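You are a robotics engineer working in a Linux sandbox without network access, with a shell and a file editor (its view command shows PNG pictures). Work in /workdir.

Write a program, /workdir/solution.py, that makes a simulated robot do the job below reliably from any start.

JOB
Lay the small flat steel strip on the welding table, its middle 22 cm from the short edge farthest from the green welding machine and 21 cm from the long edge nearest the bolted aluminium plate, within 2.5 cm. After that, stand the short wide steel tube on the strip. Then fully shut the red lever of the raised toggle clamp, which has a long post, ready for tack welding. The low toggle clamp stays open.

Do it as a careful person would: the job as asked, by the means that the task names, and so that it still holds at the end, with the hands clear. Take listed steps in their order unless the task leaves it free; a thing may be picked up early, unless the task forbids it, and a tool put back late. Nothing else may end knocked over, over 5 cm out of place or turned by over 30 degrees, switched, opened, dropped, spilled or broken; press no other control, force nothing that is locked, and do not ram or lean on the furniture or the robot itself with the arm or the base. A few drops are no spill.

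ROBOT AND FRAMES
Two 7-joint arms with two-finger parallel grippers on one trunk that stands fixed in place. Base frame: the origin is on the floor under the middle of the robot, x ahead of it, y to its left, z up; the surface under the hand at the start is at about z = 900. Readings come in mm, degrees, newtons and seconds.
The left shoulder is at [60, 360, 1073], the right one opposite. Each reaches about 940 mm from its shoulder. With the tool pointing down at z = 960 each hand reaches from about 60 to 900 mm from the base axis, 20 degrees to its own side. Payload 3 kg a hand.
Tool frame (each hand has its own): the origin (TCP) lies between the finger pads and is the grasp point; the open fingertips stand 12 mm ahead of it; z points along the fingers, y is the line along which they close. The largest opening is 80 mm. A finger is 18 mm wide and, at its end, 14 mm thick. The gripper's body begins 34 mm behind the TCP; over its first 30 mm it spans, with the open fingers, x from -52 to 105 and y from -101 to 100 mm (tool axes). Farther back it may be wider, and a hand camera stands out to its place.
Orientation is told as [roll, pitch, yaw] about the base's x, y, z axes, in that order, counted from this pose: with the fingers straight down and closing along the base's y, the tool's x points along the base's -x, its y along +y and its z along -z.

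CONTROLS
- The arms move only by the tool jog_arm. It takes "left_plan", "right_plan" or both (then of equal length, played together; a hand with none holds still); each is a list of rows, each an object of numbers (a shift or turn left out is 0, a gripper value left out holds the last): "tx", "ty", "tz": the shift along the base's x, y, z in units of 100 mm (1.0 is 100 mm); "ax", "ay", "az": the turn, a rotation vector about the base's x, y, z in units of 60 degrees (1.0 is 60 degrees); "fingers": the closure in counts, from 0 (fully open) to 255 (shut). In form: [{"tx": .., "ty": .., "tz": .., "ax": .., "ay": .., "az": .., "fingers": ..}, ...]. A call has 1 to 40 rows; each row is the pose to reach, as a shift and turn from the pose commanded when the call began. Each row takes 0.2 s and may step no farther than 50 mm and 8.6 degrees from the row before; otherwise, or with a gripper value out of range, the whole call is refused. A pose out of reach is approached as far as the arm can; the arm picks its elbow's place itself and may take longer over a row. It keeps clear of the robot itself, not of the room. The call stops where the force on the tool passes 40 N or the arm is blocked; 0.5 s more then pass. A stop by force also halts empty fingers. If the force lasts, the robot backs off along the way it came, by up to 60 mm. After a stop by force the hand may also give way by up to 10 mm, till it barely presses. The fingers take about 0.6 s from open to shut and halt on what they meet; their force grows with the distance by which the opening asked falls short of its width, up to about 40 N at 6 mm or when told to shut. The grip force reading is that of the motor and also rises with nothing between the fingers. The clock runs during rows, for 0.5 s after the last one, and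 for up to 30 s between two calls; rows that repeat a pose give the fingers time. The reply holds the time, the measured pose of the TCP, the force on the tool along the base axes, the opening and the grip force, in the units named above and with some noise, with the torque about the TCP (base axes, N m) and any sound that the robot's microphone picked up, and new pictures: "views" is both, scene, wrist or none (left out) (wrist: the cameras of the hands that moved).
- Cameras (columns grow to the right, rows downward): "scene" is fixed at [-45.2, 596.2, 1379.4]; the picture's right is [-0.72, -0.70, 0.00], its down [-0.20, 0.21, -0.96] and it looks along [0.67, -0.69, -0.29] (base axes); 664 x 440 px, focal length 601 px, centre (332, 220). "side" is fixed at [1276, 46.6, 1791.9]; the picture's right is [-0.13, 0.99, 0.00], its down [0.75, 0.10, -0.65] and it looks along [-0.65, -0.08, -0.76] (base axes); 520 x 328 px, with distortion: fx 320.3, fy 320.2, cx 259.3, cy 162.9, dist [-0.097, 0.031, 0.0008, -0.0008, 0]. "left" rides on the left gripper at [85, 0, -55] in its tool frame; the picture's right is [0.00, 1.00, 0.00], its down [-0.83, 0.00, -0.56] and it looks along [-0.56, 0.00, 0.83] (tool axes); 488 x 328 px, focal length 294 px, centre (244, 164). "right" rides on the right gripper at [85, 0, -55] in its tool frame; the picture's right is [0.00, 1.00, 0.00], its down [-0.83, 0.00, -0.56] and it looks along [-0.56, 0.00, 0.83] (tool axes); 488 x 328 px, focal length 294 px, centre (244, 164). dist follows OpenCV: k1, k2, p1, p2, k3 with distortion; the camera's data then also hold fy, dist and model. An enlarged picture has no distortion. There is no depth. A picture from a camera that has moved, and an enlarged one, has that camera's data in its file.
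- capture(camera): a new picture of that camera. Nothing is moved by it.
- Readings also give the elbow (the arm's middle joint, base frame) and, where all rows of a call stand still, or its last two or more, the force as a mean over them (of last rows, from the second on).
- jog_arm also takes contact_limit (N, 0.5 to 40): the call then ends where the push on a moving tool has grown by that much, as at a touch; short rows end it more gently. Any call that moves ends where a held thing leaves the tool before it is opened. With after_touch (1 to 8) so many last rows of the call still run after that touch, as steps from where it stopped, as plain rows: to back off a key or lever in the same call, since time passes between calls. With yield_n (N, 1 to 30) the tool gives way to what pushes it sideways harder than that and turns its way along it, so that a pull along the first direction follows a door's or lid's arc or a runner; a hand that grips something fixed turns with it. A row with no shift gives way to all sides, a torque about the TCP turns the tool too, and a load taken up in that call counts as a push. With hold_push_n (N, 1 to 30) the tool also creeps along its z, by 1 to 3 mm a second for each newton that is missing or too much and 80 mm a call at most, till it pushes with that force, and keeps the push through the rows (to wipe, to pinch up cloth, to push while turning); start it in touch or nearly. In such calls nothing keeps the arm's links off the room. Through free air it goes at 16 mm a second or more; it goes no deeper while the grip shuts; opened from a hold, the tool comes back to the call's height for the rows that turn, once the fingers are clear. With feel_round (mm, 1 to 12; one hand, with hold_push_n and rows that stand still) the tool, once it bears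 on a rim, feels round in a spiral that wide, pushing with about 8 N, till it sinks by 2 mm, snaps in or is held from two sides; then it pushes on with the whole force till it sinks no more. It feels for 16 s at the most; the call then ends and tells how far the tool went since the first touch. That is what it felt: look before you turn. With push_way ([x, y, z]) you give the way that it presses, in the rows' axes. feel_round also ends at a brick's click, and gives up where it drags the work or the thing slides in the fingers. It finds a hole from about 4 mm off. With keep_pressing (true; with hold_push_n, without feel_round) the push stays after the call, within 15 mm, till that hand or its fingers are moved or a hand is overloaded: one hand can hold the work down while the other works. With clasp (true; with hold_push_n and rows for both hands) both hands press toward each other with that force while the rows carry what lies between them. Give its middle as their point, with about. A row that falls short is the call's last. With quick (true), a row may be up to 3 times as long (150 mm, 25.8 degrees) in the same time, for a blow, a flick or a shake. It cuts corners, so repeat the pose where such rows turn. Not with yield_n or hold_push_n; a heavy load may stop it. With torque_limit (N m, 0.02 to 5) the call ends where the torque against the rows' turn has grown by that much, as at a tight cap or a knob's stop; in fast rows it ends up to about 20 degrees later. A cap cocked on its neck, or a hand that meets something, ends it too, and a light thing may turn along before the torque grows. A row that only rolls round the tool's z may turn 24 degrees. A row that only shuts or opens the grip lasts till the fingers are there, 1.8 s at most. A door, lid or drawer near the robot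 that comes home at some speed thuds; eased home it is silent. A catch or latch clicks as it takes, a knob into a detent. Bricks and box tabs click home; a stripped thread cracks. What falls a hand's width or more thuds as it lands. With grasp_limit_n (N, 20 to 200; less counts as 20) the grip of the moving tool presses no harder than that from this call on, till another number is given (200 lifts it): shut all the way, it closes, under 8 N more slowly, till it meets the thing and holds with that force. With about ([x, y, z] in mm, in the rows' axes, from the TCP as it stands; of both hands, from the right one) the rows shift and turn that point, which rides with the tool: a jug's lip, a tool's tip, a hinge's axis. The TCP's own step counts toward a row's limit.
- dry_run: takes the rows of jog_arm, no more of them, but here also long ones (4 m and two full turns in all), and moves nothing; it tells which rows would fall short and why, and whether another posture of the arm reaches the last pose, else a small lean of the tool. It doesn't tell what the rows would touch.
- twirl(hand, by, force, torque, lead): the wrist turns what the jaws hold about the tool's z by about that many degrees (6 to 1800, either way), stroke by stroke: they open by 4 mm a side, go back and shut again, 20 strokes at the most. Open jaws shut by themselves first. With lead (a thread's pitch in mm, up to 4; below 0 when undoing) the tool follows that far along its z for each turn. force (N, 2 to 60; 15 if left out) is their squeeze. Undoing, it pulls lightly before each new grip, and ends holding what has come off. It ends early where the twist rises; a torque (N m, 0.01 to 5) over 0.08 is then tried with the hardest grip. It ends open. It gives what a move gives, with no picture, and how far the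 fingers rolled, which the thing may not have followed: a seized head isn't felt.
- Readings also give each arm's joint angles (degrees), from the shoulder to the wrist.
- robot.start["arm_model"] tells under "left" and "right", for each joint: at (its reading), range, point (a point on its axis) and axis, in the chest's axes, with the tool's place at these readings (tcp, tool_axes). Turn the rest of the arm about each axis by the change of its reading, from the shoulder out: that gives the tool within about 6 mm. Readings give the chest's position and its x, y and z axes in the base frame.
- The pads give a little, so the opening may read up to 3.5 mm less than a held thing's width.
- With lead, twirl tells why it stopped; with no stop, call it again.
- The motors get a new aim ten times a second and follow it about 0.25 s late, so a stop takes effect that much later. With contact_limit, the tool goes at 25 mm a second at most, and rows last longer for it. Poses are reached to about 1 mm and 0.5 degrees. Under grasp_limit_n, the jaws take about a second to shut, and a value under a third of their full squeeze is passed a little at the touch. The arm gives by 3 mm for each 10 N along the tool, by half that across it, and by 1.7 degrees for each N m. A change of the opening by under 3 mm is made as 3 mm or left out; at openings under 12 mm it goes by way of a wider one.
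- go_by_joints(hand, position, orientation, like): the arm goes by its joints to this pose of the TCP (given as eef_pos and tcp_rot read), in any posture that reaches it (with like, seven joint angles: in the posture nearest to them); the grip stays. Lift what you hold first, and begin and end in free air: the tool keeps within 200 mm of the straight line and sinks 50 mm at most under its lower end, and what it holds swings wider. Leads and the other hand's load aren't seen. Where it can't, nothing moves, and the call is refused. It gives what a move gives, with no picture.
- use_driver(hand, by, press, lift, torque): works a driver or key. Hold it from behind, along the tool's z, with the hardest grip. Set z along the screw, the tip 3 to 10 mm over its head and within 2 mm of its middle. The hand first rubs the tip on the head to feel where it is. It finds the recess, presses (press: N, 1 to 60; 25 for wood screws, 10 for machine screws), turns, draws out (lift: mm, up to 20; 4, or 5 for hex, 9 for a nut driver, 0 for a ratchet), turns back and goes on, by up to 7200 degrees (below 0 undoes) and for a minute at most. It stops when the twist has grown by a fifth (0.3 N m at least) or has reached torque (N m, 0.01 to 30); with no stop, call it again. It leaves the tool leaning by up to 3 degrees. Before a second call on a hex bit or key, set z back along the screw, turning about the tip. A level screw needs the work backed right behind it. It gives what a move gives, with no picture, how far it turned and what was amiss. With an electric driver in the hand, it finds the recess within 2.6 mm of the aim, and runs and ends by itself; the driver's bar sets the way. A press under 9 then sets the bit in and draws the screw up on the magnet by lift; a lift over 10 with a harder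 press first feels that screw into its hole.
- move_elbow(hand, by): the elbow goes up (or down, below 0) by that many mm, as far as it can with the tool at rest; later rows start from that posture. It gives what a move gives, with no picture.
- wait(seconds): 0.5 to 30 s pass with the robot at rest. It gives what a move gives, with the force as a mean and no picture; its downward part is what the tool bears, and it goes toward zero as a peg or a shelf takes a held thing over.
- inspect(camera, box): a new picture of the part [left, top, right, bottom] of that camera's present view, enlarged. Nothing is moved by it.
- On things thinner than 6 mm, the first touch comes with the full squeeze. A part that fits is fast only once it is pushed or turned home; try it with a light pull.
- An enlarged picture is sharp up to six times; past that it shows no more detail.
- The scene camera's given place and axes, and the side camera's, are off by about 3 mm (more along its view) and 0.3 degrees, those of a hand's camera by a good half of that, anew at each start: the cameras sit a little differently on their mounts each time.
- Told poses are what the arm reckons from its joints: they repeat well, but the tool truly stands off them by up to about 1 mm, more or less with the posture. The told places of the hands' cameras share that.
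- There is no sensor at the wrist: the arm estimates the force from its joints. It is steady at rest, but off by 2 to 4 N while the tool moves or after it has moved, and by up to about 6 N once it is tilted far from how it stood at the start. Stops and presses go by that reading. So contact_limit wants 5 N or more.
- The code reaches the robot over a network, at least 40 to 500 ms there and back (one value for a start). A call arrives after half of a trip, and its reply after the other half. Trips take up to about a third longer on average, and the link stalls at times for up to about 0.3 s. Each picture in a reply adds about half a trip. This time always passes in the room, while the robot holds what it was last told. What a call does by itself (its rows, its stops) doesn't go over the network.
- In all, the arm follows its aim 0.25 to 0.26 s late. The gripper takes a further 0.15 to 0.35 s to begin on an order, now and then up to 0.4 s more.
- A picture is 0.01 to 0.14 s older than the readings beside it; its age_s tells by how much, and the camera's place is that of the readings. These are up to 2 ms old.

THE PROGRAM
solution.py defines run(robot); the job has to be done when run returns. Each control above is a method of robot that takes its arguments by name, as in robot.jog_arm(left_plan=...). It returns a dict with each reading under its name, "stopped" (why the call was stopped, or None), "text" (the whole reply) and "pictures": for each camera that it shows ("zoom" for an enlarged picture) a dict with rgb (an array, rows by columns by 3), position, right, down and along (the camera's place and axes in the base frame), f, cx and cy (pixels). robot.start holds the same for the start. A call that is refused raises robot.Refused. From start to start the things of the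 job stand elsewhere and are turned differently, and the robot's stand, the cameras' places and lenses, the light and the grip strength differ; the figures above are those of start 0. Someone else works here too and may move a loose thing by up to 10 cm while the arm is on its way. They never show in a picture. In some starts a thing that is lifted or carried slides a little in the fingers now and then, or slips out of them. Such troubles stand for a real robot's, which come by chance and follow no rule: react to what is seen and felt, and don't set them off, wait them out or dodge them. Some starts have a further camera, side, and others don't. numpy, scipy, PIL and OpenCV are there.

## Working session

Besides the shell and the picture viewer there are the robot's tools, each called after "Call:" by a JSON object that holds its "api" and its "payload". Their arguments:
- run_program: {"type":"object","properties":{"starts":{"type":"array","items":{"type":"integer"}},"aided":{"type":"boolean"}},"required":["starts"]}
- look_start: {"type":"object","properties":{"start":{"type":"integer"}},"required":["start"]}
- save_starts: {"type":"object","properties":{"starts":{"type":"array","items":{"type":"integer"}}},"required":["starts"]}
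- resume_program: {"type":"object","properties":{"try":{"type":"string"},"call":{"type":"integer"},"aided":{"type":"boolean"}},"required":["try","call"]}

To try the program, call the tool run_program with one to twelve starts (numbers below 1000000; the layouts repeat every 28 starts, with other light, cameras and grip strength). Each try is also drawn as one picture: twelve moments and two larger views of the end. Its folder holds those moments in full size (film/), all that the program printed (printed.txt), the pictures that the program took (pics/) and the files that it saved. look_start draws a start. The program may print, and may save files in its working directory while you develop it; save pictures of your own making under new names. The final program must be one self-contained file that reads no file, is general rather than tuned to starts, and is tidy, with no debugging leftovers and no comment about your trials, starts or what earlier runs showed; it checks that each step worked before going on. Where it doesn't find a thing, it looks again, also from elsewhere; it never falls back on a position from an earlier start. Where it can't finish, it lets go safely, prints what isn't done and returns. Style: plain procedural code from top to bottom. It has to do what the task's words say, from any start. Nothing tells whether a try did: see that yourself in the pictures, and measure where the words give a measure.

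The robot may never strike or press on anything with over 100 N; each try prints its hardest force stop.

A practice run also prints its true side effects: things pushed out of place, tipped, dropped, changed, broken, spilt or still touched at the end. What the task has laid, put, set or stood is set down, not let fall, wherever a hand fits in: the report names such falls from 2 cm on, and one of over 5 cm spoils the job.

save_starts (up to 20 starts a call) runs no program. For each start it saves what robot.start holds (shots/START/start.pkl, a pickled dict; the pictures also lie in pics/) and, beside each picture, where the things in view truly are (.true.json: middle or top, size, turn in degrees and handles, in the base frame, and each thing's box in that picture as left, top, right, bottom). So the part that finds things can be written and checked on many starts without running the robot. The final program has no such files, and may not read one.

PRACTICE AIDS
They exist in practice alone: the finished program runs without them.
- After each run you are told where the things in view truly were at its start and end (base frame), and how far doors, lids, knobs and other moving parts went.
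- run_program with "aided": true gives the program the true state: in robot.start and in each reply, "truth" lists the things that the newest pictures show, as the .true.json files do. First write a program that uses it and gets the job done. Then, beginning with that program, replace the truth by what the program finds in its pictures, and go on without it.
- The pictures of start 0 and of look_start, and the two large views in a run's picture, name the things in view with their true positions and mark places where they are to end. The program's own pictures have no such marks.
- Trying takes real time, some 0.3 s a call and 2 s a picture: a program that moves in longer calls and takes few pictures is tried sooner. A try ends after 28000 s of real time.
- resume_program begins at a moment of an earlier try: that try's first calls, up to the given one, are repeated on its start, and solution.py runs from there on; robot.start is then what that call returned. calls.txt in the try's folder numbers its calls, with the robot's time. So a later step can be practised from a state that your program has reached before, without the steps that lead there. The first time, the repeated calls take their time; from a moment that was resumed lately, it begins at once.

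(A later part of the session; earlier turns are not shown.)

```bash
cd /workdir; ls; wc -l parts/*; cat dev/build.sh; cat parts/p1_head.py parts/p2_see.py
```

```text
__pycache__
dev
parts
pics
runs
shots
solution.py
start0
view
   35 parts/p1_head.py
  128 parts/p2_see.py
  239 parts/p3_things.py
  262 parts/p4_plan.py
  226 parts/p5_act.py
  186 parts/p6_job.py
 1076 total
#!/bin/sh
cd /workdir
if [ "$1" = final ]; then cat parts/p*.py > solution.py; else cat parts/p*.py dev/hook.py > solution.py; fi
python -m py_compile solution.py && wc -l solution.py
"""Lay the steel strip on the welding table, stand the tube on it and shut the raised clamp.

Lengths are in mm and angles in degrees, in the base frame. A hand's pose is (x, y, z, yaw, pitch):
the jaws always close along a level line, and a positive pitch points the fingers toward the yaw.
"""
import cv2
import numpy as np
from scipy import ndimage, optimize
from scipy.spatial.transform import Rotation

GOAL_FROM_LONG_EDGE = 210.0
GOAL_FROM_SHORT_EDGE = 220.0
HOLE_PITCH = 50.8
STRIP_LENGTH, STRIP_WIDTH, STRIP_HEIGHT = 120.0, 50.0, 6.0
TUBE_RADIUS, TUBE_BORE, TUBE_HEIGHT = 19.0, 16.0, 30.0
FINGERS_DOWN = np.diag([-1.0, 1.0, -1.0])
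UP = np.array([0.0, 0.0, 1.0])


def heading(yaw):
    return np.stack(np.broadcast_arrays(np.cos(np.radians(yaw)), np.sin(np.radians(yaw)), 0.0), -1)


def bearing(vector):
    return np.degrees(np.arctan2(vector[..., 1], vector[..., 0]))


def apart(points, place):
    """The level distance of points from a place."""
    return np.linalg.norm(points[..., :2] - place[:2], axis=-1)


def wrap(angle, period=360.0):
    return (angle + period / 2) % period - period / 2


# ---------------------------------------------------------------- pictures

def project(picture, points):
    """Pixel columns and rows of points, and whether the picture shows them past the fingers."""
    axes = np.array([picture['right'], picture['down'], picture['along']], np.float32)
    local = (np.asarray(points, np.float32) - np.float32(picture['position'])) @ axes.T
    depth = np.maximum(local[..., 2], 1.0)
    column = np.float32(picture['cx'] - 0.5) + np.float32(picture['f']) * local[..., 0] / depth
    row = np.float32(picture['cy'] - 0.5) + np.float32(picture['f']) * local[..., 1] / depth
    height, width = picture['rgb'].shape[:2]
    shown = (depth > 30) & (column > 1) & (column < width - 2) & (row > 1) & (row < height - 2)
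    return column, row, shown & ~behind_fingers(picture, column, row)


def behind_fingers(picture, column, row):
    across, down = (column - picture['cx']) / picture['f'], (row - picture['cy']) / picture['f']
    return (down > 0.25) & (np.abs(across) > picture['gap'] / 230 - 0.02)


def sample(picture, image, points):
    """The values of an image of this picture at a grid of points, NaN where it doesn't show them."""
    column, row, shown = project(picture, points)
    values = cv2.remap(np.float32(image), column, row, cv2.INTER_LINEAR)
    values[~shown] = np.nan
    return values


def fuse(pictures, images, grid, share, least=2):
    """Per grid point, the value that this share of the pictures showing it stay under."""
    values = np.sort([sample(picture, image, grid) for picture, image in zip(pictures, images)], axis=0)
    count = np.isfinite(values).sum(0)
    fused = np.take_along_axis(values, (np.maximum(count - 1, 0) * share).astype(int)[None], 0)[0]
    return np.where(count >= least, fused, np.nan)


def plane(origin, yaw, along, across):
    return origin + along[:, None, None] * heading(yaw) + across[None, :, None] * heading(yaw + 90)


def brightness(picture):
    return np.log(cv2.GaussianBlur(np.float32(picture['rgb']).mean(2), (0, 0), 0.7) + 8)


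def disc(radius):
    return cv2.getStructuringElement(cv2.MORPH_ELLIPSE, (2 * radius + 1,) * 2)


# ---------------------------------------------------------------- the table

def hole_rays(picture, height):
    """Directions, in the camera's axes, to the small dark spots on the plane at this height."""
    origin = np.array([*picture['position'][:2], height])
    span = np.arange(-560.0, 560.0, 2.0)
    grid = plane(origin, 0.0, span, span)
    light = sample(picture, brightness(picture), grid)
    shown = cv2.erode(np.uint8(np.isfinite(light)), disc(5)) > 0
    light = np.nan_to_num(light)
    dip = cv2.GaussianBlur(cv2.morphologyEx(light, cv2.MORPH_BLACKHAT, disc(6)), (0, 0), 1.0)
    labels, count = ndimage.label((dip > 0.25) & shown)
    index = np.arange(1, count + 1)
    areas = ndimage.sum_labels(shown, labels, index)
    extents = np.array([max(r.stop - r.start, c.stop - c.start) for r, c in ndimage.find_objects(labels)])
    index = index[(areas >= 5) & (extents <= 12)]
    centres = np.array(ndimage.center_of_mass(dip, labels, index)).reshape(-1, 2)
    rays = origin + np.c_[span[0] + 2 * centres, np.zeros(len(centres))] - picture['position']
    return rays @ np.array([picture['right'], picture['down'], picture['along']]).T


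def remount(picture, errors):
    """The picture with its camera turned (degrees) and shifted by the errors of that hand's mount."""
    error = errors[picture['hand']]
    axes = np.array([picture['right'], picture['down'], picture['along']])
    right, down, along = Rotation.from_rotvec(error[:3], degrees=True).as_matrix().T @ axes
    return dict(picture, position=picture['position'] + error[3:] @ axes, right=right, down=down, along=along)


def find_table(pictures, height):
    """The near left corner of the table top, its yaw and the errors of the cameras' mounts.

    All come from the grid of holes, which ends half a pitch from the edges. The robot stands at
    the long edge with the plate and has the welding machine on its right.
    """
    rays = [hole_rays(picture, height) for picture in pictures]
    if sum(map(len, rays)) < 30:
        return None

    def in_pitches(yaw, z, errors=None):
        points = []
        for picture, ray in zip(pictures, rays):
            true = remount(picture, errors) if errors else picture
            ray = ray @ np.array([true['right'], true['down'], true['along']])
            points.append(true['position'] + ray * (z - true['position'][2]) / ray[:, 2:])
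        return np.vstack(points) @ np.array([heading(yaw), heading(yaw + 90)]).T / HOLE_PITCH

    def phases(yaw, z):
        return np.exp(2j * np.pi * in_pitches(yaw, z)).mean(0)

    def misfit(v):
        off_grid = wrap(in_pitches(v[0], v[1], {'left': v[4:10], 'right': v[10:]}) - v[2:4], 1.0) * HOLE_PITCH
        return np.r_[off_grid.ravel(), v[4:] / np.tile([0.15, 0.15, 0.15, 1.5, 1.5, 1.5], 2)]

    trials = [(yaw, z) for yaw in np.arange(-40, 40.1, 1.0) for z in height + np.arange(-48, 49, 4.0)]
    yaw, z = max(trials, key=lambda trial: np.abs(phases(*trial)).sum())
    guess = np.r_[yaw, z, np.angle(phases(yaw, z)) / (2 * np.pi), np.zeros(12)]
    for scale in (3.0, 1.0):
        guess = optimize.least_squares(misfit, guess, loss='cauchy', f_scale=scale, x_scale='jac').x
    yaw, z, shift, errors = guess[0], guess[1], guess[2:4], {'left': guess[4:10], 'right': guess[10:]}

    spots = in_pitches(yaw, z, errors) - shift
    on_grid = np.hypot(*wrap(spots, 1.0).T) * HOLE_PITCH < 3.5
    owner = np.repeat(np.arange(len(rays)), [len(ray) for ray in rays])
    steps = np.arange(-30, 31)
    grid = plane(z * UP, yaw, (steps + shift[0]) * HOLE_PITCH, (steps + shift[1]) * HOLE_PITCH)
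    seen, hits = np.zeros((2, *grid.shape[:2]))
    for k, picture in enumerate(pictures):
        shown = project(picture, grid)[2] & (np.linalg.norm(grid - picture['position'], axis=-1) < 650)
        found = np.zeros_like(shown)
        found[tuple(np.clip(np.round(spots[on_grid & (owner == k)]).astype(int) + 30, 0, 60).T)] = True
        seen += shown
        hits += shown & found
    gain = (hits - 0.25 * seen)[::-1].cumsum(0)[::-1].cumsum(1)
    i, j = np.unravel_index(gain.argmax(), gain.shape)
    if min(seen[i - 1, :j + 1].sum(), seen[i:, j + 1:j + 2].sum(), hits[i, :j + 1].sum(), hits[i:, j].sum()) < 3:
        return None
    corner = grid[i, j] + HOLE_PITCH / 2 * (heading(yaw + 90) - heading(yaw))
    return {'corner': corner, 'yaw': yaw, 'z': z, 'errors': errors}
```

```bash
cd /workdir; cat parts/p3_things.py parts/p4_plan.py
```

```text
def table_grid(table, step, margin=0.0):
    """Points over the part of the table top that the hands work on."""
    along, across = np.arange(-margin, 720.0, step), np.arange(-720.0, margin, step)
    return plane(table['corner'], table['yaw'], along, across)


def patch(table, near, reach, step):
    """Points round a place on the table, and which of them lie within reach of it. No reach: all the table."""
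    if reach is None:
        grid = table_grid(table, step)
        return grid, np.minimum(*from_edges(table, grid)) > 5
    span = np.arange(-reach - 90.0, reach + 90.0, step)
    grid = plane(np.array([*near[:2], table['z']]), table['yaw'], span, span)
    return grid, (np.minimum(*from_edges(table, grid)) > 5) & (apart(grid, near) < reach)


def from_edges(table, points):
    """Distances from the table's near long edge and from its left short edge."""
    offset = points - table['corner']
    return offset @ heading(table['yaw']), offset @ heading(table['yaw'] - 90)


def lattice(*axes):
    return np.stack(np.meshgrid(*axes, indexing='ij'), -1).reshape(-1, len(axes)).astype(float)


def mean_at(pictures, images, points):
    values = np.array([sample(picture, image, points[None]) for picture, image in zip(pictures, images)])
    return np.nanmean(values) if np.isfinite(values).any() else np.nan


def settle(cost, guess, spreads):
    for spread in spreads:
        simplex = guess + np.vstack([np.zeros(len(guess)), spread * np.eye(len(guess))])
        options = {'initial_simplex': simplex, 'xatol': 0.1, 'maxfev': 500}
        guess = optimize.minimize(cost, guess, method='Nelder-Mead', options=options).x
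    return guess


# ---------------------------------------------------------------- the clamps
# A clamp's frame lies at the pivot of its arm. Its parts are told as (backward, up, sideways).

def in_clamp(clamp, parts):
    parts = np.asarray(parts, float)
    axes = np.array([heading(clamp['yaw']), UP, heading(clamp['yaw'] + 90)])
    return clamp['pivot'] + parts @ axes[:parts.shape[-1]]


def redness(picture):
    rgb = cv2.GaussianBlur(np.float32(picture['rgb']), (0, 0), 0.7)
    return np.float32((rgb[..., 0] - rgb[..., 1]) / (rgb[..., 0] + 15) > 0.32)


def fit_clamp(pictures, clamp):
    """Lay the outline of a clamp's red handle and open red lever over the pictures."""
    pictures = [p for p in pictures if (p['position'] - clamp['pivot']) @ heading(clamp['yaw']) > -130]
    beside_red = [cv2.distanceTransform(np.uint8(1 - redness(p)), cv2.DIST_L2, 5) for p in pictures]
    beside_red = [cv2.GaussianBlur(np.minimum(image, 5), (0, 0), 1.0) for image in beside_red]
    handle = lattice(np.linspace(35, 127, 8), (1, 20), (-7, 7))
    lever = lattice((-5, 7), np.linspace(102, 178, 8), (-7, 7))
    lever[:, 0] += (lever[:, 1] - 140) * 0.05

    def cost(v):
        outline = in_clamp({'pivot': v[:3], 'yaw': v[3]}, np.vstack([handle, lever + [v[4], 0, 0]]))
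        return np.nan_to_num(mean_at(pictures, beside_red, outline), nan=5.0)

    best = settle(cost, np.array([*clamp['pivot'], clamp['yaw'], 16.0]), (6.0, 2.0))
    return {'pivot': best[:3], 'yaw': best[3], 'lever': best[4], 'misfit': cost(best)}


def find_clamps(pictures, table):
    """The open clamps, the raised one first: each is an upright red lever above a level red handle."""
    red = [redness(picture) for picture in pictures]
    grid = table_grid(table, 5.0, 150.0)
    heights = np.arange(10.0, 300.0, 5.0)
    labels, _ = ndimage.label([fuse(pictures, red, grid + z * UP, 0.3, 3) > 0.5 for z in heights])
    blobs = []
    for label in np.flatnonzero(np.bincount(labels.ravel())[1:] > 50) + 1:
        layer, i, j = np.nonzero(labels == label)
        blobs.append((grid[i, j] + heights[layer, None] * UP).mean(0))
    fits = []
    for lever in blobs:
        for handle in blobs:
            if abs(lever[2] - handle[2] - 128) < 35 and abs(apart(handle, lever) - 72) < 25:
                yaw = bearing(handle - lever)
                fits.append(fit_clamp(pictures, {'pivot': lever - 16 * heading(yaw) - 136 * UP, 'yaw': yaw}))
    clamps = []
    for fit in sorted(fits, key=lambda c: c['misfit']):
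        if fit['misfit'] < 1.3 and all(apart(fit['pivot'], c['pivot']) > 40 for c in clamps):
            clamps.append(fit)
    return sorted(clamps, key=lambda c: -c['pivot'][2])


def clamp_rods(clamp, with_lever=True):
    """The clamp as rods (from, to, radius). Its lever rides on the arm, and so tells how far that is open."""
    c, s = np.cos((clamp['lever'] - 20.7) / 37), np.sin((clamp['lever'] - 20.7) / 37)
    arm = np.array([(0, 0), (-12, 48), (-120, 127), (-139, 100), (-148, 100), (-134, 94)]) @ [[c, -s], [s, c]]
    parts = [(arm[0], arm[1], 10), (arm[1], arm[2], 7), (arm[2], arm[3], 7), (arm[4], arm[5], 10),
             ((30, 10), (120, 10), 13), ((-8, -15), (8, -15), 20), ((0, 0), (0, -80), 10)]
    if with_lever:
        parts.append(((clamp['lever'] - 12, 30), (clamp['lever'] + 2, 170), 12))
    return [(in_clamp(clamp, a), in_clamp(clamp, b), radius) for a, b, radius in parts]


# ---------------------------------------------------------------- the strip and the tube

def blueness(picture, table):
    """How much bluer than the table each pixel is; NaN in glare and in the dark."""
    rgb = cv2.GaussianBlur(np.float32(picture['rgb']), (0, 0), 1.0)
    tint = np.log((rgb[..., 2] + 5) / (rgb[..., 0] + 5))
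    tint[(rgb.max(2) > 245) | (rgb.max(2) < 35)] = np.nan
    on_table = sample(picture, tint, table_grid(table, 4.0))
    return tint - (np.nanpercentile(on_table, 35) if np.isfinite(on_table).any() else np.nan)


def find_strip(pictures, table, near, reach):
    """The middle and the yaw of the likeliest strip: a bluish rectangle of its size."""
    blue = [np.clip(blueness(picture, table), 0.0, 0.2) / 0.2 for picture in pictures]
    grid, allowed = patch(table, near, reach, 3.0)
    grid = grid + STRIP_HEIGHT * UP
    fused = fuse(pictures, blue, grid, 0.6, 1)
    known = np.float32(np.isfinite(fused) & (np.minimum(*from_edges(table, grid)) > 0))
    fused = np.float32(np.nan_to_num(fused) * known)
    span = np.arange(-84.0, 85.0, 3.0)
    offsets = plane(np.zeros(3), table['yaw'], span, span)

    def beyond(offsets, yaw):
        return np.maximum(np.abs(offsets @ heading(yaw)) - STRIP_LENGTH / 2,
                          np.abs(offsets @ heading(yaw + 90)) - STRIP_WIDTH / 2)

    def mean_under(kernel, least):
        kernel = np.float32(kernel)
        count = cv2.filter2D(known, -1, kernel, borderType=cv2.BORDER_CONSTANT)
        total = cv2.filter2D(fused, -1, kernel, borderType=cv2.BORDER_CONSTANT)
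        return np.where(count > least * kernel.sum(), total / np.maximum(count, 1), np.nan)

    found = []
    for yaw in np.arange(0.0, 180.0, 5.0):
        out = beyond(offsets, yaw)
        contrast = np.nan_to_num(mean_under(out < 0, 0.6) - mean_under((out > 2) & (out < 14), 0.5)) * allowed
        found.append((contrast.max(), yaw, grid[np.unravel_index(contrast.argmax(), contrast.shape)]))
    contrast, yaw, middle = max(found, key=lambda f: f[0])
    local = np.c_[lattice(np.arange(-69.0, 70, 2), np.arange(-33.0, 34, 2)), np.zeros(70 * 34)]
    inner, outer = (local[np.abs(beyond(local, 0.0) - at) < 3] for at in (-3, 3))

    def edge_cost(v):
        axes = np.array([heading(v[2]), heading(v[2] + 90), UP])
        at = np.array([v[0], v[1], middle[2]])
        return np.nan_to_num(mean_at(pictures, blue, at + outer @ axes) - mean_at(pictures, blue, at + inner @ axes))

    x, y, yaw = settle(edge_cost, np.array([middle[0], middle[1], yaw]), (2.5,))
    return {'at': np.array([x, y, table['z']]), 'yaw': yaw, 'score': contrast}


def ring_evidence(picture, light, grid, radii):
    """Per grid point (1 mm apart), how well the edges round it run along circles of these radii."""
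    flat = sample(picture, light, grid)
    shown = np.float32(cv2.erode(np.uint8(np.isfinite(flat)), disc(4)))
    flat = cv2.GaussianBlur(np.nan_to_num(flat), (0, 0), 0.8)
    gi, gj = np.gradient(flat)
    weight = shown / (gi ** 2 + gj ** 2 + 0.025 ** 2)
    i, j = np.mgrid[-23:24, -23:24] + 1e-6
    radius = np.hypot(i, j)
    ring = sum(np.exp(-0.5 * ((radius - r) / 0.8) ** 2) for r in radii)
    ring /= ring.sum()
    along = cv2.filter2D((gi ** 2 - gj ** 2) * weight, -1, np.float32(ring * (i ** 2 - j ** 2) / radius ** 2))
    along += cv2.filter2D(2 * gi * gj * weight, -1, np.float32(ring * 2 * i * j / radius ** 2))
    return along, cv2.filter2D(shown, -1, np.float32(ring))


def find_tube(pictures, table, near, reach, lift):
    """The foot of the likeliest upright tube, from the circles of its rim and its foot."""
    grid, allowed = patch(table, near, reach, 1.0)
    grid = grid + lift * UP
    total, views = 0.0, 0
    for picture in pictures:
        light = brightness(picture)
        rim, shown = ring_evidence(picture, light, grid + TUBE_HEIGHT * UP, (TUBE_RADIUS, TUBE_BORE))
        foot, _ = ring_evidence(picture, light, grid, (TUBE_RADIUS,))
        total, views = total + (rim + 0.5 * foot) * (shown > 0.8), views + (shown > 0.8)
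    score = allowed * total / (views + (0.2 if len(pictures) == 1 else 0.8))
    best = np.unravel_index(score.argmax(), score.shape)
    return {'at': grid[best], 'yaw': 0.0, 'score': score[best]}


# ---------------------------------------------------------------- what stands in the way

def opened(mask, radius):
    return cv2.morphologyEx(np.uint8(mask), cv2.MORPH_OPEN, disc(radius)) > 0


def filled_blobs(mask, least):
    """The convex outlines, filled, of those connected parts of a mask that have so many cells."""
    contours, _ = cv2.findContours(np.uint8(mask), cv2.RETR_EXTERNAL, cv2.CHAIN_APPROX_SIMPLE)
    filled = np.zeros(mask.shape, np.uint8)
    for contour in contours:
        if cv2.contourArea(contour) >= least:
            cv2.fillConvexPoly(filled, cv2.convexHull(contour), 1)
    return filled > 0


def clutter_heights(pictures, table, grid, tube):
    """The height of what lies at each point of a 4 mm grid, leaving out the strip and the tube."""
    slim, dark, glare = [], [], []
    for picture in pictures:
        scale = picture['f'] / (picture['position'][2] - table['z'])
        light = brightness(picture)
        usual = np.nanpercentile(sample(picture, light, table_grid(table, 8.0)), 35)
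        rgb = cv2.GaussianBlur(np.float32(picture['rgb']), (0, 0), 1.0)
        coloured = np.float32(np.ptp(rgb, axis=2) / (rgb.max(2) + 15) > 0.4)
        dark.append(np.maximum(usual - cv2.morphologyEx(light, cv2.MORPH_OPEN, disc(int(7 * scale))), coloured))
        narrow = cv2.morphologyEx(light, cv2.MORPH_BLACKHAT, disc(int(20 * scale)))
        slim.append(np.maximum(narrow, dark[-1] - 0.2))
        glare.append(np.float32(rgb.max(2) > 215))
    used = np.minimum(*from_edges(table, grid)) > 4
    used &= apart(grid, tube['at']) > TUBE_RADIUS + 8

    heights = np.arange(8.0, 48.0, 4.0)
    leads = np.array([(fuse(pictures, slim, grid + z * UP, 0.2) > 0.3) & used for z in heights])
    leads = ndimage.binary_opening(leads, np.ones((2, 2, 2)))
    labels, _ = ndimage.label(leads, np.ones((3, 3, 3)))
    leads &= np.bincount(labels.ravel())[labels] >= 100
    top = ndimage.grey_closing((leads * heights[:, None, None]).max(0), 3)

    boxes = (fuse(pictures, dark, grid + 50 * UP, 0.25) > 0.15) & used
    boxes = ndimage.binary_fill_holes(cv2.morphologyEx(np.uint8(boxes), cv2.MORPH_CLOSE, disc(3)))
    boxes = filled_blobs(ndimage.binary_opening(boxes, np.ones((9, 9))), 400)
    top = np.maximum(top, 70 * boxes + 12 * ndimage.binary_erosion(boxes, iterations=2))

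    elsewhere = used & ~ndimage.binary_dilation(boxes, iterations=8)
    cones = opened((fuse(pictures, dark, grid + 6 * UP, 0.4, 3) > 0.4) & elsewhere, 4)
    top = np.maximum(top, np.minimum(10 * ndimage.distance_transform_edt(ndimage.binary_dilation(cones)), 56))

    blue = fuse(pictures, [blueness(picture, table) for picture in pictures], grid + 12 * UP, 0.5, 1) > 0.08
    white = fuse(pictures, glare, grid + 12 * UP, 0.25, 1) > 0.5
    plate = filled_blobs(opened((blue | white) & elsewhere, 9), 1500)
    return np.maximum(top, 12 * ndimage.binary_dilation(plate) + 12 * ndimage.binary_erosion(plate, iterations=3))


CELL = 4.0
RANDOM = np.random.default_rng(0)


def room_field(pictures, table, tube, clamps):
    """The distance to the nearest obstacle, for cells over and round the table."""
    grid = table_grid(table, CELL, 200.0)
    heights = np.arange(0.0, 360.0, CELL)
    top = clutter_heights(pictures, table, grid, tube)
    solid = (heights <= top[..., None]) & (top[..., None] > 0)
    field = {'table': table, 'origin': grid[0, 0],
             'axes': np.array([heading(table['yaw']), heading(table['yaw'] + 90), UP]),
             'distance': np.float32(ndimage.distance_transform_edt(~solid, sampling=CELL))}
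    return with_rods(field, [rod for clamp in clamps for rod in clamp_rods(clamp)])


def with_rods(field, rods):
    distance = field['distance'].copy()
    for start, end, radius in rods:
        start, end = (np.array([start, end]) - field['origin']) @ field['axes'].T
        low = np.clip((np.minimum(start, end) - 130) // CELL, 0, distance.shape).astype(int)
        high = np.clip((np.maximum(start, end) + 130) // CELL, 0, distance.shape).astype(int)
        box = tuple(slice(a, b) for a, b in zip(low, high))
        offset = np.moveaxis(np.mgrid[box], 0, -1) * CELL - start
        share = np.clip(offset @ (end - start) / max(np.sum((end - start) ** 2), 1e-9), 0, 1)
        distance[box] = np.minimum(distance[box], np.linalg.norm(offset - share[..., None] * (end - start), axis=-1) - radius)
    return dict(field, distance=distance)


def room_at(field, points):
    cells = np.moveaxis((points - field['origin']) @ field['axes'].T / CELL, -1, 0)
    return ndimage.map_coordinates(field['distance'], cells, order=1, mode='nearest')


# ---------------------------------------------------------------- the arms

def balls(radius, *axes):
    centres = lattice(*axes)
    return np.c_[centres, np.full(len(centres), radius)]


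# The right hand without its fingers, as balls (x, y, z, radius) in the tool frame.
HAND_BALLS = np.vstack([
    balls(14, (-7, 7), np.linspace(-88, 88, 11), (-48,)), balls(27, (0,), np.linspace(-75, 75, 7), (-68, -88)),
    balls(8, (-44,), (-8, 8), (-54, -74)), balls(1, (-51,), (-15, 15), (-46, -81)),
    balls(15, (94,), (0,), (-66,)), balls(1, (97,), (-13, 13), (-50,)), balls(1, (110,), (-13, 13), (-71,)),
    balls(9, (40, 55, 70), (0,), (-83,)), balls(46, (0,), (0,), np.linspace(-125, -245, 7)),
    balls(26, (0,), (-66, -45), (-132,))])
# The right forearm, as balls (back from the wrist, along the wrist's axis, radius).
FOREARM_BALLS = np.array([(0, 0, 49), (0, 42, 49), (0, 84, 49), (50, 92, 38), (100, 85, 33), (150, 72, 33),
                          (195, 40, 45), (240, 0, 58), (300, 0, 58), (370, 0, 70)], float)


def tool_axes(pose):
    turns = np.asarray(pose, float)[..., 3:5] * [1, -1]
    axes = Rotation.from_euler('ZY', turns.reshape(-1, 2), degrees=True).as_matrix() @ FINGERS_DOWN
    return axes.reshape(*turns.shape[:-1], 3, 3)


def forward(arm, angles):
    """For sets of joint angles: a point on each joint's axis, the axes, the TCP and the tool's axes."""
    turn, shift = np.tile(np.eye(3), (len(angles), 1, 1)), np.zeros((len(angles), 3))
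    points, axes = [], []
    for k, (point, axis) in enumerate(zip(arm['point'], arm['axis'])):
        points.append(turn @ point + shift)
        axes.append(turn @ axis)
        turn = turn @ Rotation.from_rotvec((angles[:, k, None] - arm['at'][k]) * axis, degrees=True).as_matrix()
        shift = points[-1] - turn @ point
    return np.stack(points, 1), np.stack(axes, 1), turn @ arm['tcp'] + shift, turn @ arm['tool_axes'].T


def solve(arm, angles, poses, rounds):
    """The joint angles that the arm takes to reach poses from these angles, and how far it falls short."""
    wanted = tool_axes(poses)
    for turn in range(rounds + 1):
        points, axes, tcp, tool = forward(arm, angles)
        error = np.c_[poses[:, :3] - tcp, 200 * Rotation.from_matrix(wanted @ tool.transpose(0, 2, 1)).as_rotvec()]
        if turn == rounds:
            return angles, np.linalg.norm(error, axis=1), points, axes
        moves = np.concatenate([np.cross(axes, tcp[:, None] - points), 200 * axes], 2)
        damped = moves.transpose(0, 2, 1) @ moves + 25 * np.eye(6)
        step = np.degrees(moves @ np.linalg.solve(damped, error[..., None]))[..., 0]
        step /= np.maximum(1, np.abs(step).max(1, keepdims=True) / 15)
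        angles = np.clip(angles + step, arm['range'][:, 0] + 3, arm['range'][:, 1] - 3)


def sweep(arm, field, angles, start, end, steps, gap, load=None):
    """Move many trial arms from one pose to the next: their last angles, least clearance and shortfall."""
    side = 1 if arm['hand'] == 'right' else -1
    poses = start + (end - start) * np.linspace(0, 1, steps + 1)[1:, None, None]
    forearms, short = [], 0.0
    for pose in poses:
        angles, error, points, axes = solve(arm, angles, pose, 3)
        short = np.maximum(short, error)
        forearms.append(points[:, 5, None] + side * (FOREARM_BALLS[:, 1, None] * axes[:, 5, None]
                                                     - FOREARM_BALLS[:, 0, None] * axes[:, 4, None]))
    if field is None:
        return angles, None, short
    tool, tcp, forearms = tool_axes(poses).swapaxes(-1, -2), poses[..., None, :3], np.array(forearms)
    wrist_link = (forearms[..., :1, :] + tcp - 215 * tool[..., 2:, :]) / 2
    body = np.concatenate([forearms, wrist_link, tcp + HAND_BALLS[:, :3] * [1, side, 1] @ tool], 2)
    radii = np.r_[FOREARM_BALLS[:, 2], 47, HAND_BALLS[:, 3]]
    clear = (np.minimum(room_at(field, body), body[..., 2] - field['origin'][2] + 6) - radii).min((0, 2))
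    finger = np.array([(0, 7, 5, 8), (0, 8, -6, 9), (0, 13, -17, 11), (0, 16, -27, 12)], float)
    tips = np.tile(np.vstack([finger, finger * [1, -1, 1, 1]]), (len(angles), 1, 1))
    tips[..., 1] += np.sign(tips[..., 1]) * np.reshape(gap, (-1, 1)) / 2
    tips = tips if load is None else np.concatenate([tips, load], 1)
    tips_clear = room_at(field, tcp + tips[..., :3] @ tool) - tips[..., 3]
    return angles, np.minimum(clear, tips_clear.min((0, 2)) + 2), short


def risk(clear, short):
    return 30 * np.exp(-np.maximum(clear, 0) / 7) + 5 * np.maximum(-clear, 0) + 15 * np.maximum(short - 0.3, 0)


def search(judge, mean, spread, low, high, rounds, count=160):
    """The best parameters that a cross-entropy search finds, with what judge tells about them."""
    mean, spread = np.array(mean, float), np.array(spread, float)
    kept = np.clip(mean, low, high)[None]
    for _ in range(rounds):
        trials = np.vstack([kept, np.clip(mean + spread * RANDOM.normal(size=(count, len(mean))), low, high)])
        verdict = judge(trials)
        order = np.argsort(verdict['cost'])[:count // 8]
        mean, spread = trials[order].mean(0), 0.7 * trials[order].std(0) + 0.33 * spread
        kept = trials[order[:6]]
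    return dict({key: value[order[0]] for key, value in verdict.items()}, values=kept[0])


def plan_travel(arm, field, angles, start, end, gap):
    """A way for the empty hand, over two poses between, that keeps the whole arm clear."""
    turn = np.abs(end - start)[3:].max()

    def judge(vias):
        ways = np.stack(np.broadcast_arrays(start, vias[:, :5], vias[:, 5:], end), 1)
        joints, cost, clears, worst = np.tile(angles, (len(vias), 1)), 0.0, [], 0.0
        for k, steps in enumerate((10, 12 + int(turn / 20), 10)):
            joints, clear, short = sweep(arm, field, joints, ways[:, k], ways[:, k + 1], steps, gap)
            legs = ways[:, k + 1] - ways[:, k]
            stride = np.linalg.norm(legs * [1, 1, 1, 2, 2], axis=1) / steps
            cost = cost + risk(clear - 0.25 * stride, short) + risk(clear / 3, 0) / 6 + stride * steps / 100
            clears.append(clear)
            worst = np.maximum(worst, short)
        lowest = ways[:, 1:3, 2].min(1) - field['origin'][2]
        return {'cost': cost + np.maximum(45 - lowest, 0), 'ways': ways[:, 1:], 'clears': np.stack(clears, 1), 'short': worst}

    def backed(pose, share):
        via = start + (end - start) * share
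        rise = np.clip(field['origin'][2] + 280 - pose[2], 0, 110)
        via[:3] = (via[:3] + pose[:3]) / 2 + rise * (0.6 * UP - 0.6 * tool_axes(pose)[:, 2])
        return via

    mean = np.r_[backed(start, 0.15), backed(end, 0.85)]
    reach = np.tile([400, 400, 400, 120, 60], 2)
    best = None
    for spread, rounds in ((0.06, 3), (0.2, 10)):
        plan = search(judge, mean, spread * reach, mean - reach, mean + reach, rounds, 64 if best is None else 160)
        best = plan if best is None or plan['cost'] < best['cost'] else best
        if best['clears'].min() > 25 and best['short'] < 1:
            break
    return best


# ---------------------------------------------------------------- picking and placing

def load_balls(kind):
    """A thing as balls (ahead, left, up, radius) from the middle of its foot."""
    if kind == 'strip':
        return balls(4, np.linspace(-56, 56, 7), (-21, 21), (3,))
    return np.vstack([np.c_[14 * heading(np.arange(0, 360, 45))[:, :2], np.full((8, 2), 5)], [(0, 0, 19, 19)]])


def crowding(field, places, shun):
    """How ill places suit for setting a thing down and grasping it anew."""
    cost = sum(np.maximum(wanted - room_at(field, places + up * UP), 0) / 3 for up, wanted in ((15, 75), (90, 120)))
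    cost += sum(np.maximum(130 - apart(places, point), 0) for point in shun)
    return cost + 3 * np.maximum(70 - np.minimum(*from_edges(field['table'], places)), 0)


def plan_transfer(arm, field, angles, start, kind, thing, goal, yaw, pitch, earlier=None):
    """Choose the grasp, the way in, the carry, the setting down and the way out together.

    yaw and pitch tell round which grasp to search. goal holds the place and how freely it may be missed.
    """
    strip = kind == 'strip'
    on_top = pitch < 0
    ahead = -1.0 if on_top else 1.0
    shape = load_balls(kind)
    # name: (first guess, spread, lowest, highest)
    free = {'yaw': (yaw, 0 if strip else 30, yaw - 110, yaw + 110),
            'pitch': (pitch, 12, -68, -5) if on_top else (pitch, 10, -5, 40),
            'offset': (20, 20, -45, 45) if strip else (1, 3, -4, 6),
            'height': (0, 0, 0, 0) if strip else (22, 4, 14, 31),
            'gap': (72, 0, 72, 72) if strip else (60, 5, 50, 68),
            'way_in': (60, 20, 15, 95), 'way_out': (50, 20, 10, 95), 'lift': (18, 12, 10, 60),
            'turn': (0, 40, -130, 130), 'miss_x': (0, goal['slack'] / 2, -goal['slack'], goal['slack']),
            'miss_y': (0, goal['slack'] / 2, -goal['slack'], goal['slack'])}
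    for k in '12':
        free.update({'x' + k: (0, 30, -200, 200), 'y' + k: (0, 30, -200, 200), 'yaw' + k: (0, 15, -60, 60),
                     'up' + k: (goal['over'], 10 + goal['over'] / 5, -50, 50 + 1.5 * goal['over'])})
    mean, spread, low, high = np.array(list(free.values()), float).T
    if earlier is not None:
        mean, spread = np.r_[yaw, earlier[1:]], spread * 0.15 * (np.arange(len(mean)) > 1)

    def judge(trials):
        v = dict(zip(free, trials.T))
        count, tilt = len(trials), np.radians(np.abs(v['pitch']))
        height = 12 * np.cos(tilt) + 9 * np.sin(tilt) + 1 if strip else v['height']
        miss = np.c_[v['miss_x'], v['miss_y'], np.zeros(count)]

        def holding(place, yaw, up=0.0):
            return np.c_[place - ahead * v['offset'][:, None] * heading(yaw) + (height + up)[:, None] * UP, yaw, v['pitch']]

        def backed(pose, slope):
            way = heading(pose[:, 3]) * -ahead * np.cos(np.radians(slope))[:, None] + np.sin(np.radians(slope))[:, None] * UP
            return pose + np.c_[65 * way, np.zeros((count, 2))]

        def via(share, k):
            place = thing['at'] + (goal['at'] + miss - thing['at']) * share + np.c_[v['x' + k], v['y' + k], np.zeros(count)]
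            return holding(place, v['yaw'] + v['turn'] * share + v['yaw' + k], np.maximum(v['lift'] + v['up' + k], 10))

        grasp, put = holding(thing['at'], v['yaw']), holding(goal['at'] + miss, v['yaw'] + v['turn'])
        ways = np.stack([backed(grasp, v['way_in']), grasp, holding(thing['at'], v['yaw'], v['lift']), via(0.3, '1'),
                         via(0.7, '2'), put + [0, 0, 10, 0, 0], put, backed(put, v['way_out'])], 1)
        centres = thing['at'] + shape[:, :3] @ np.stack([heading(v['yaw']), heading(v['yaw'] + 90), np.tile(UP, (count, 1))], 1)
        load = np.concatenate([(centres - grasp[:, None, :3]) @ tool_axes(grasp), np.tile(shape[:, 3:], (count, 1, 1))], 2)
        width = STRIP_WIDTH if strip else 2 * TUBE_RADIUS
        joints = np.tile(angles, (count, 1))
        joints = sweep(arm, None, joints, start, ways[:, 0], 3 if earlier is not None else 14, 0)[0]
        cost, clears, worst = 0.0, [], 0.0
        for k, steps in enumerate((5, 2, 6, 8, 6, 1, 5)):
            held = 0 < k < 6
            joints, clear, short = sweep(arm, field, joints, ways[:, k], ways[:, k + 1], steps,
                                         np.full(count, width) if held else v['gap'], load if held else None)
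            stride = np.linalg.norm((ways[:, k + 1] - ways[:, k]) * [1, 1, 1, 2, 2], axis=1)
            cost = cost + risk(clear - 0.1 * stride / steps, short) + stride / 150
            clears.append(clear)
            worst = np.maximum(worst, short)
        cost += (ways[:, 2:5, 2] - grasp[:, 2:3]).sum(1) / 20 + np.linalg.norm(miss, axis=1) * goal['per_mm']
        cost += (v['way_in'] - 60) ** 2 / 1000 + (v['way_out'] - 55) ** 2 / 1000
        if strip:
            cost += (v['offset'] / 18) ** 2 + (v['pitch'] / 9) ** 2
        else:
            bite = TUBE_HEIGHT - (height - 12 * np.cos(tilt) - 9 * np.sin(tilt))
            cost += (v['offset'] / 3) ** 2 + ((62 - v['gap']) / 6) ** 2 + (np.maximum(22 - bite, 0) / 3) ** 2
            cost += np.maximum(bite - 26, 0) * 5
        if goal['shun']:
            cost += crowding(field, goal['at'] + miss, goal['shun'])
        return {'cost': cost, 'ways': ways, 'clears': np.stack(clears, 1), 'short': worst, 'gap': v['gap']}

    return dict(search(judge, mean, spread, low, high, 14 if earlier is None else 5), hand=arm['hand'], goal=goal)


def grasp_seeds(arm, kind, thing):
    """The (yaw, pitch) pairs to search round: the camera under the fingers, and over them."""
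    side = 1 if arm['hand'] == 'right' else -1
    facing = bearing(thing['at'] - arm['point'][0])
    if kind == 'strip':
        first = facing + side * 45 + wrap(thing['yaw'] - facing - side * 45, 180.0)
        return [(yaw, 10.0) for yaw in (first, first - 180, first + 180) if -110 < side * (yaw - facing) < 200]
    return [(facing + side * 20, 25.0), (facing + side * 180, -45.0), (facing - side * 95, -35.0)]
```

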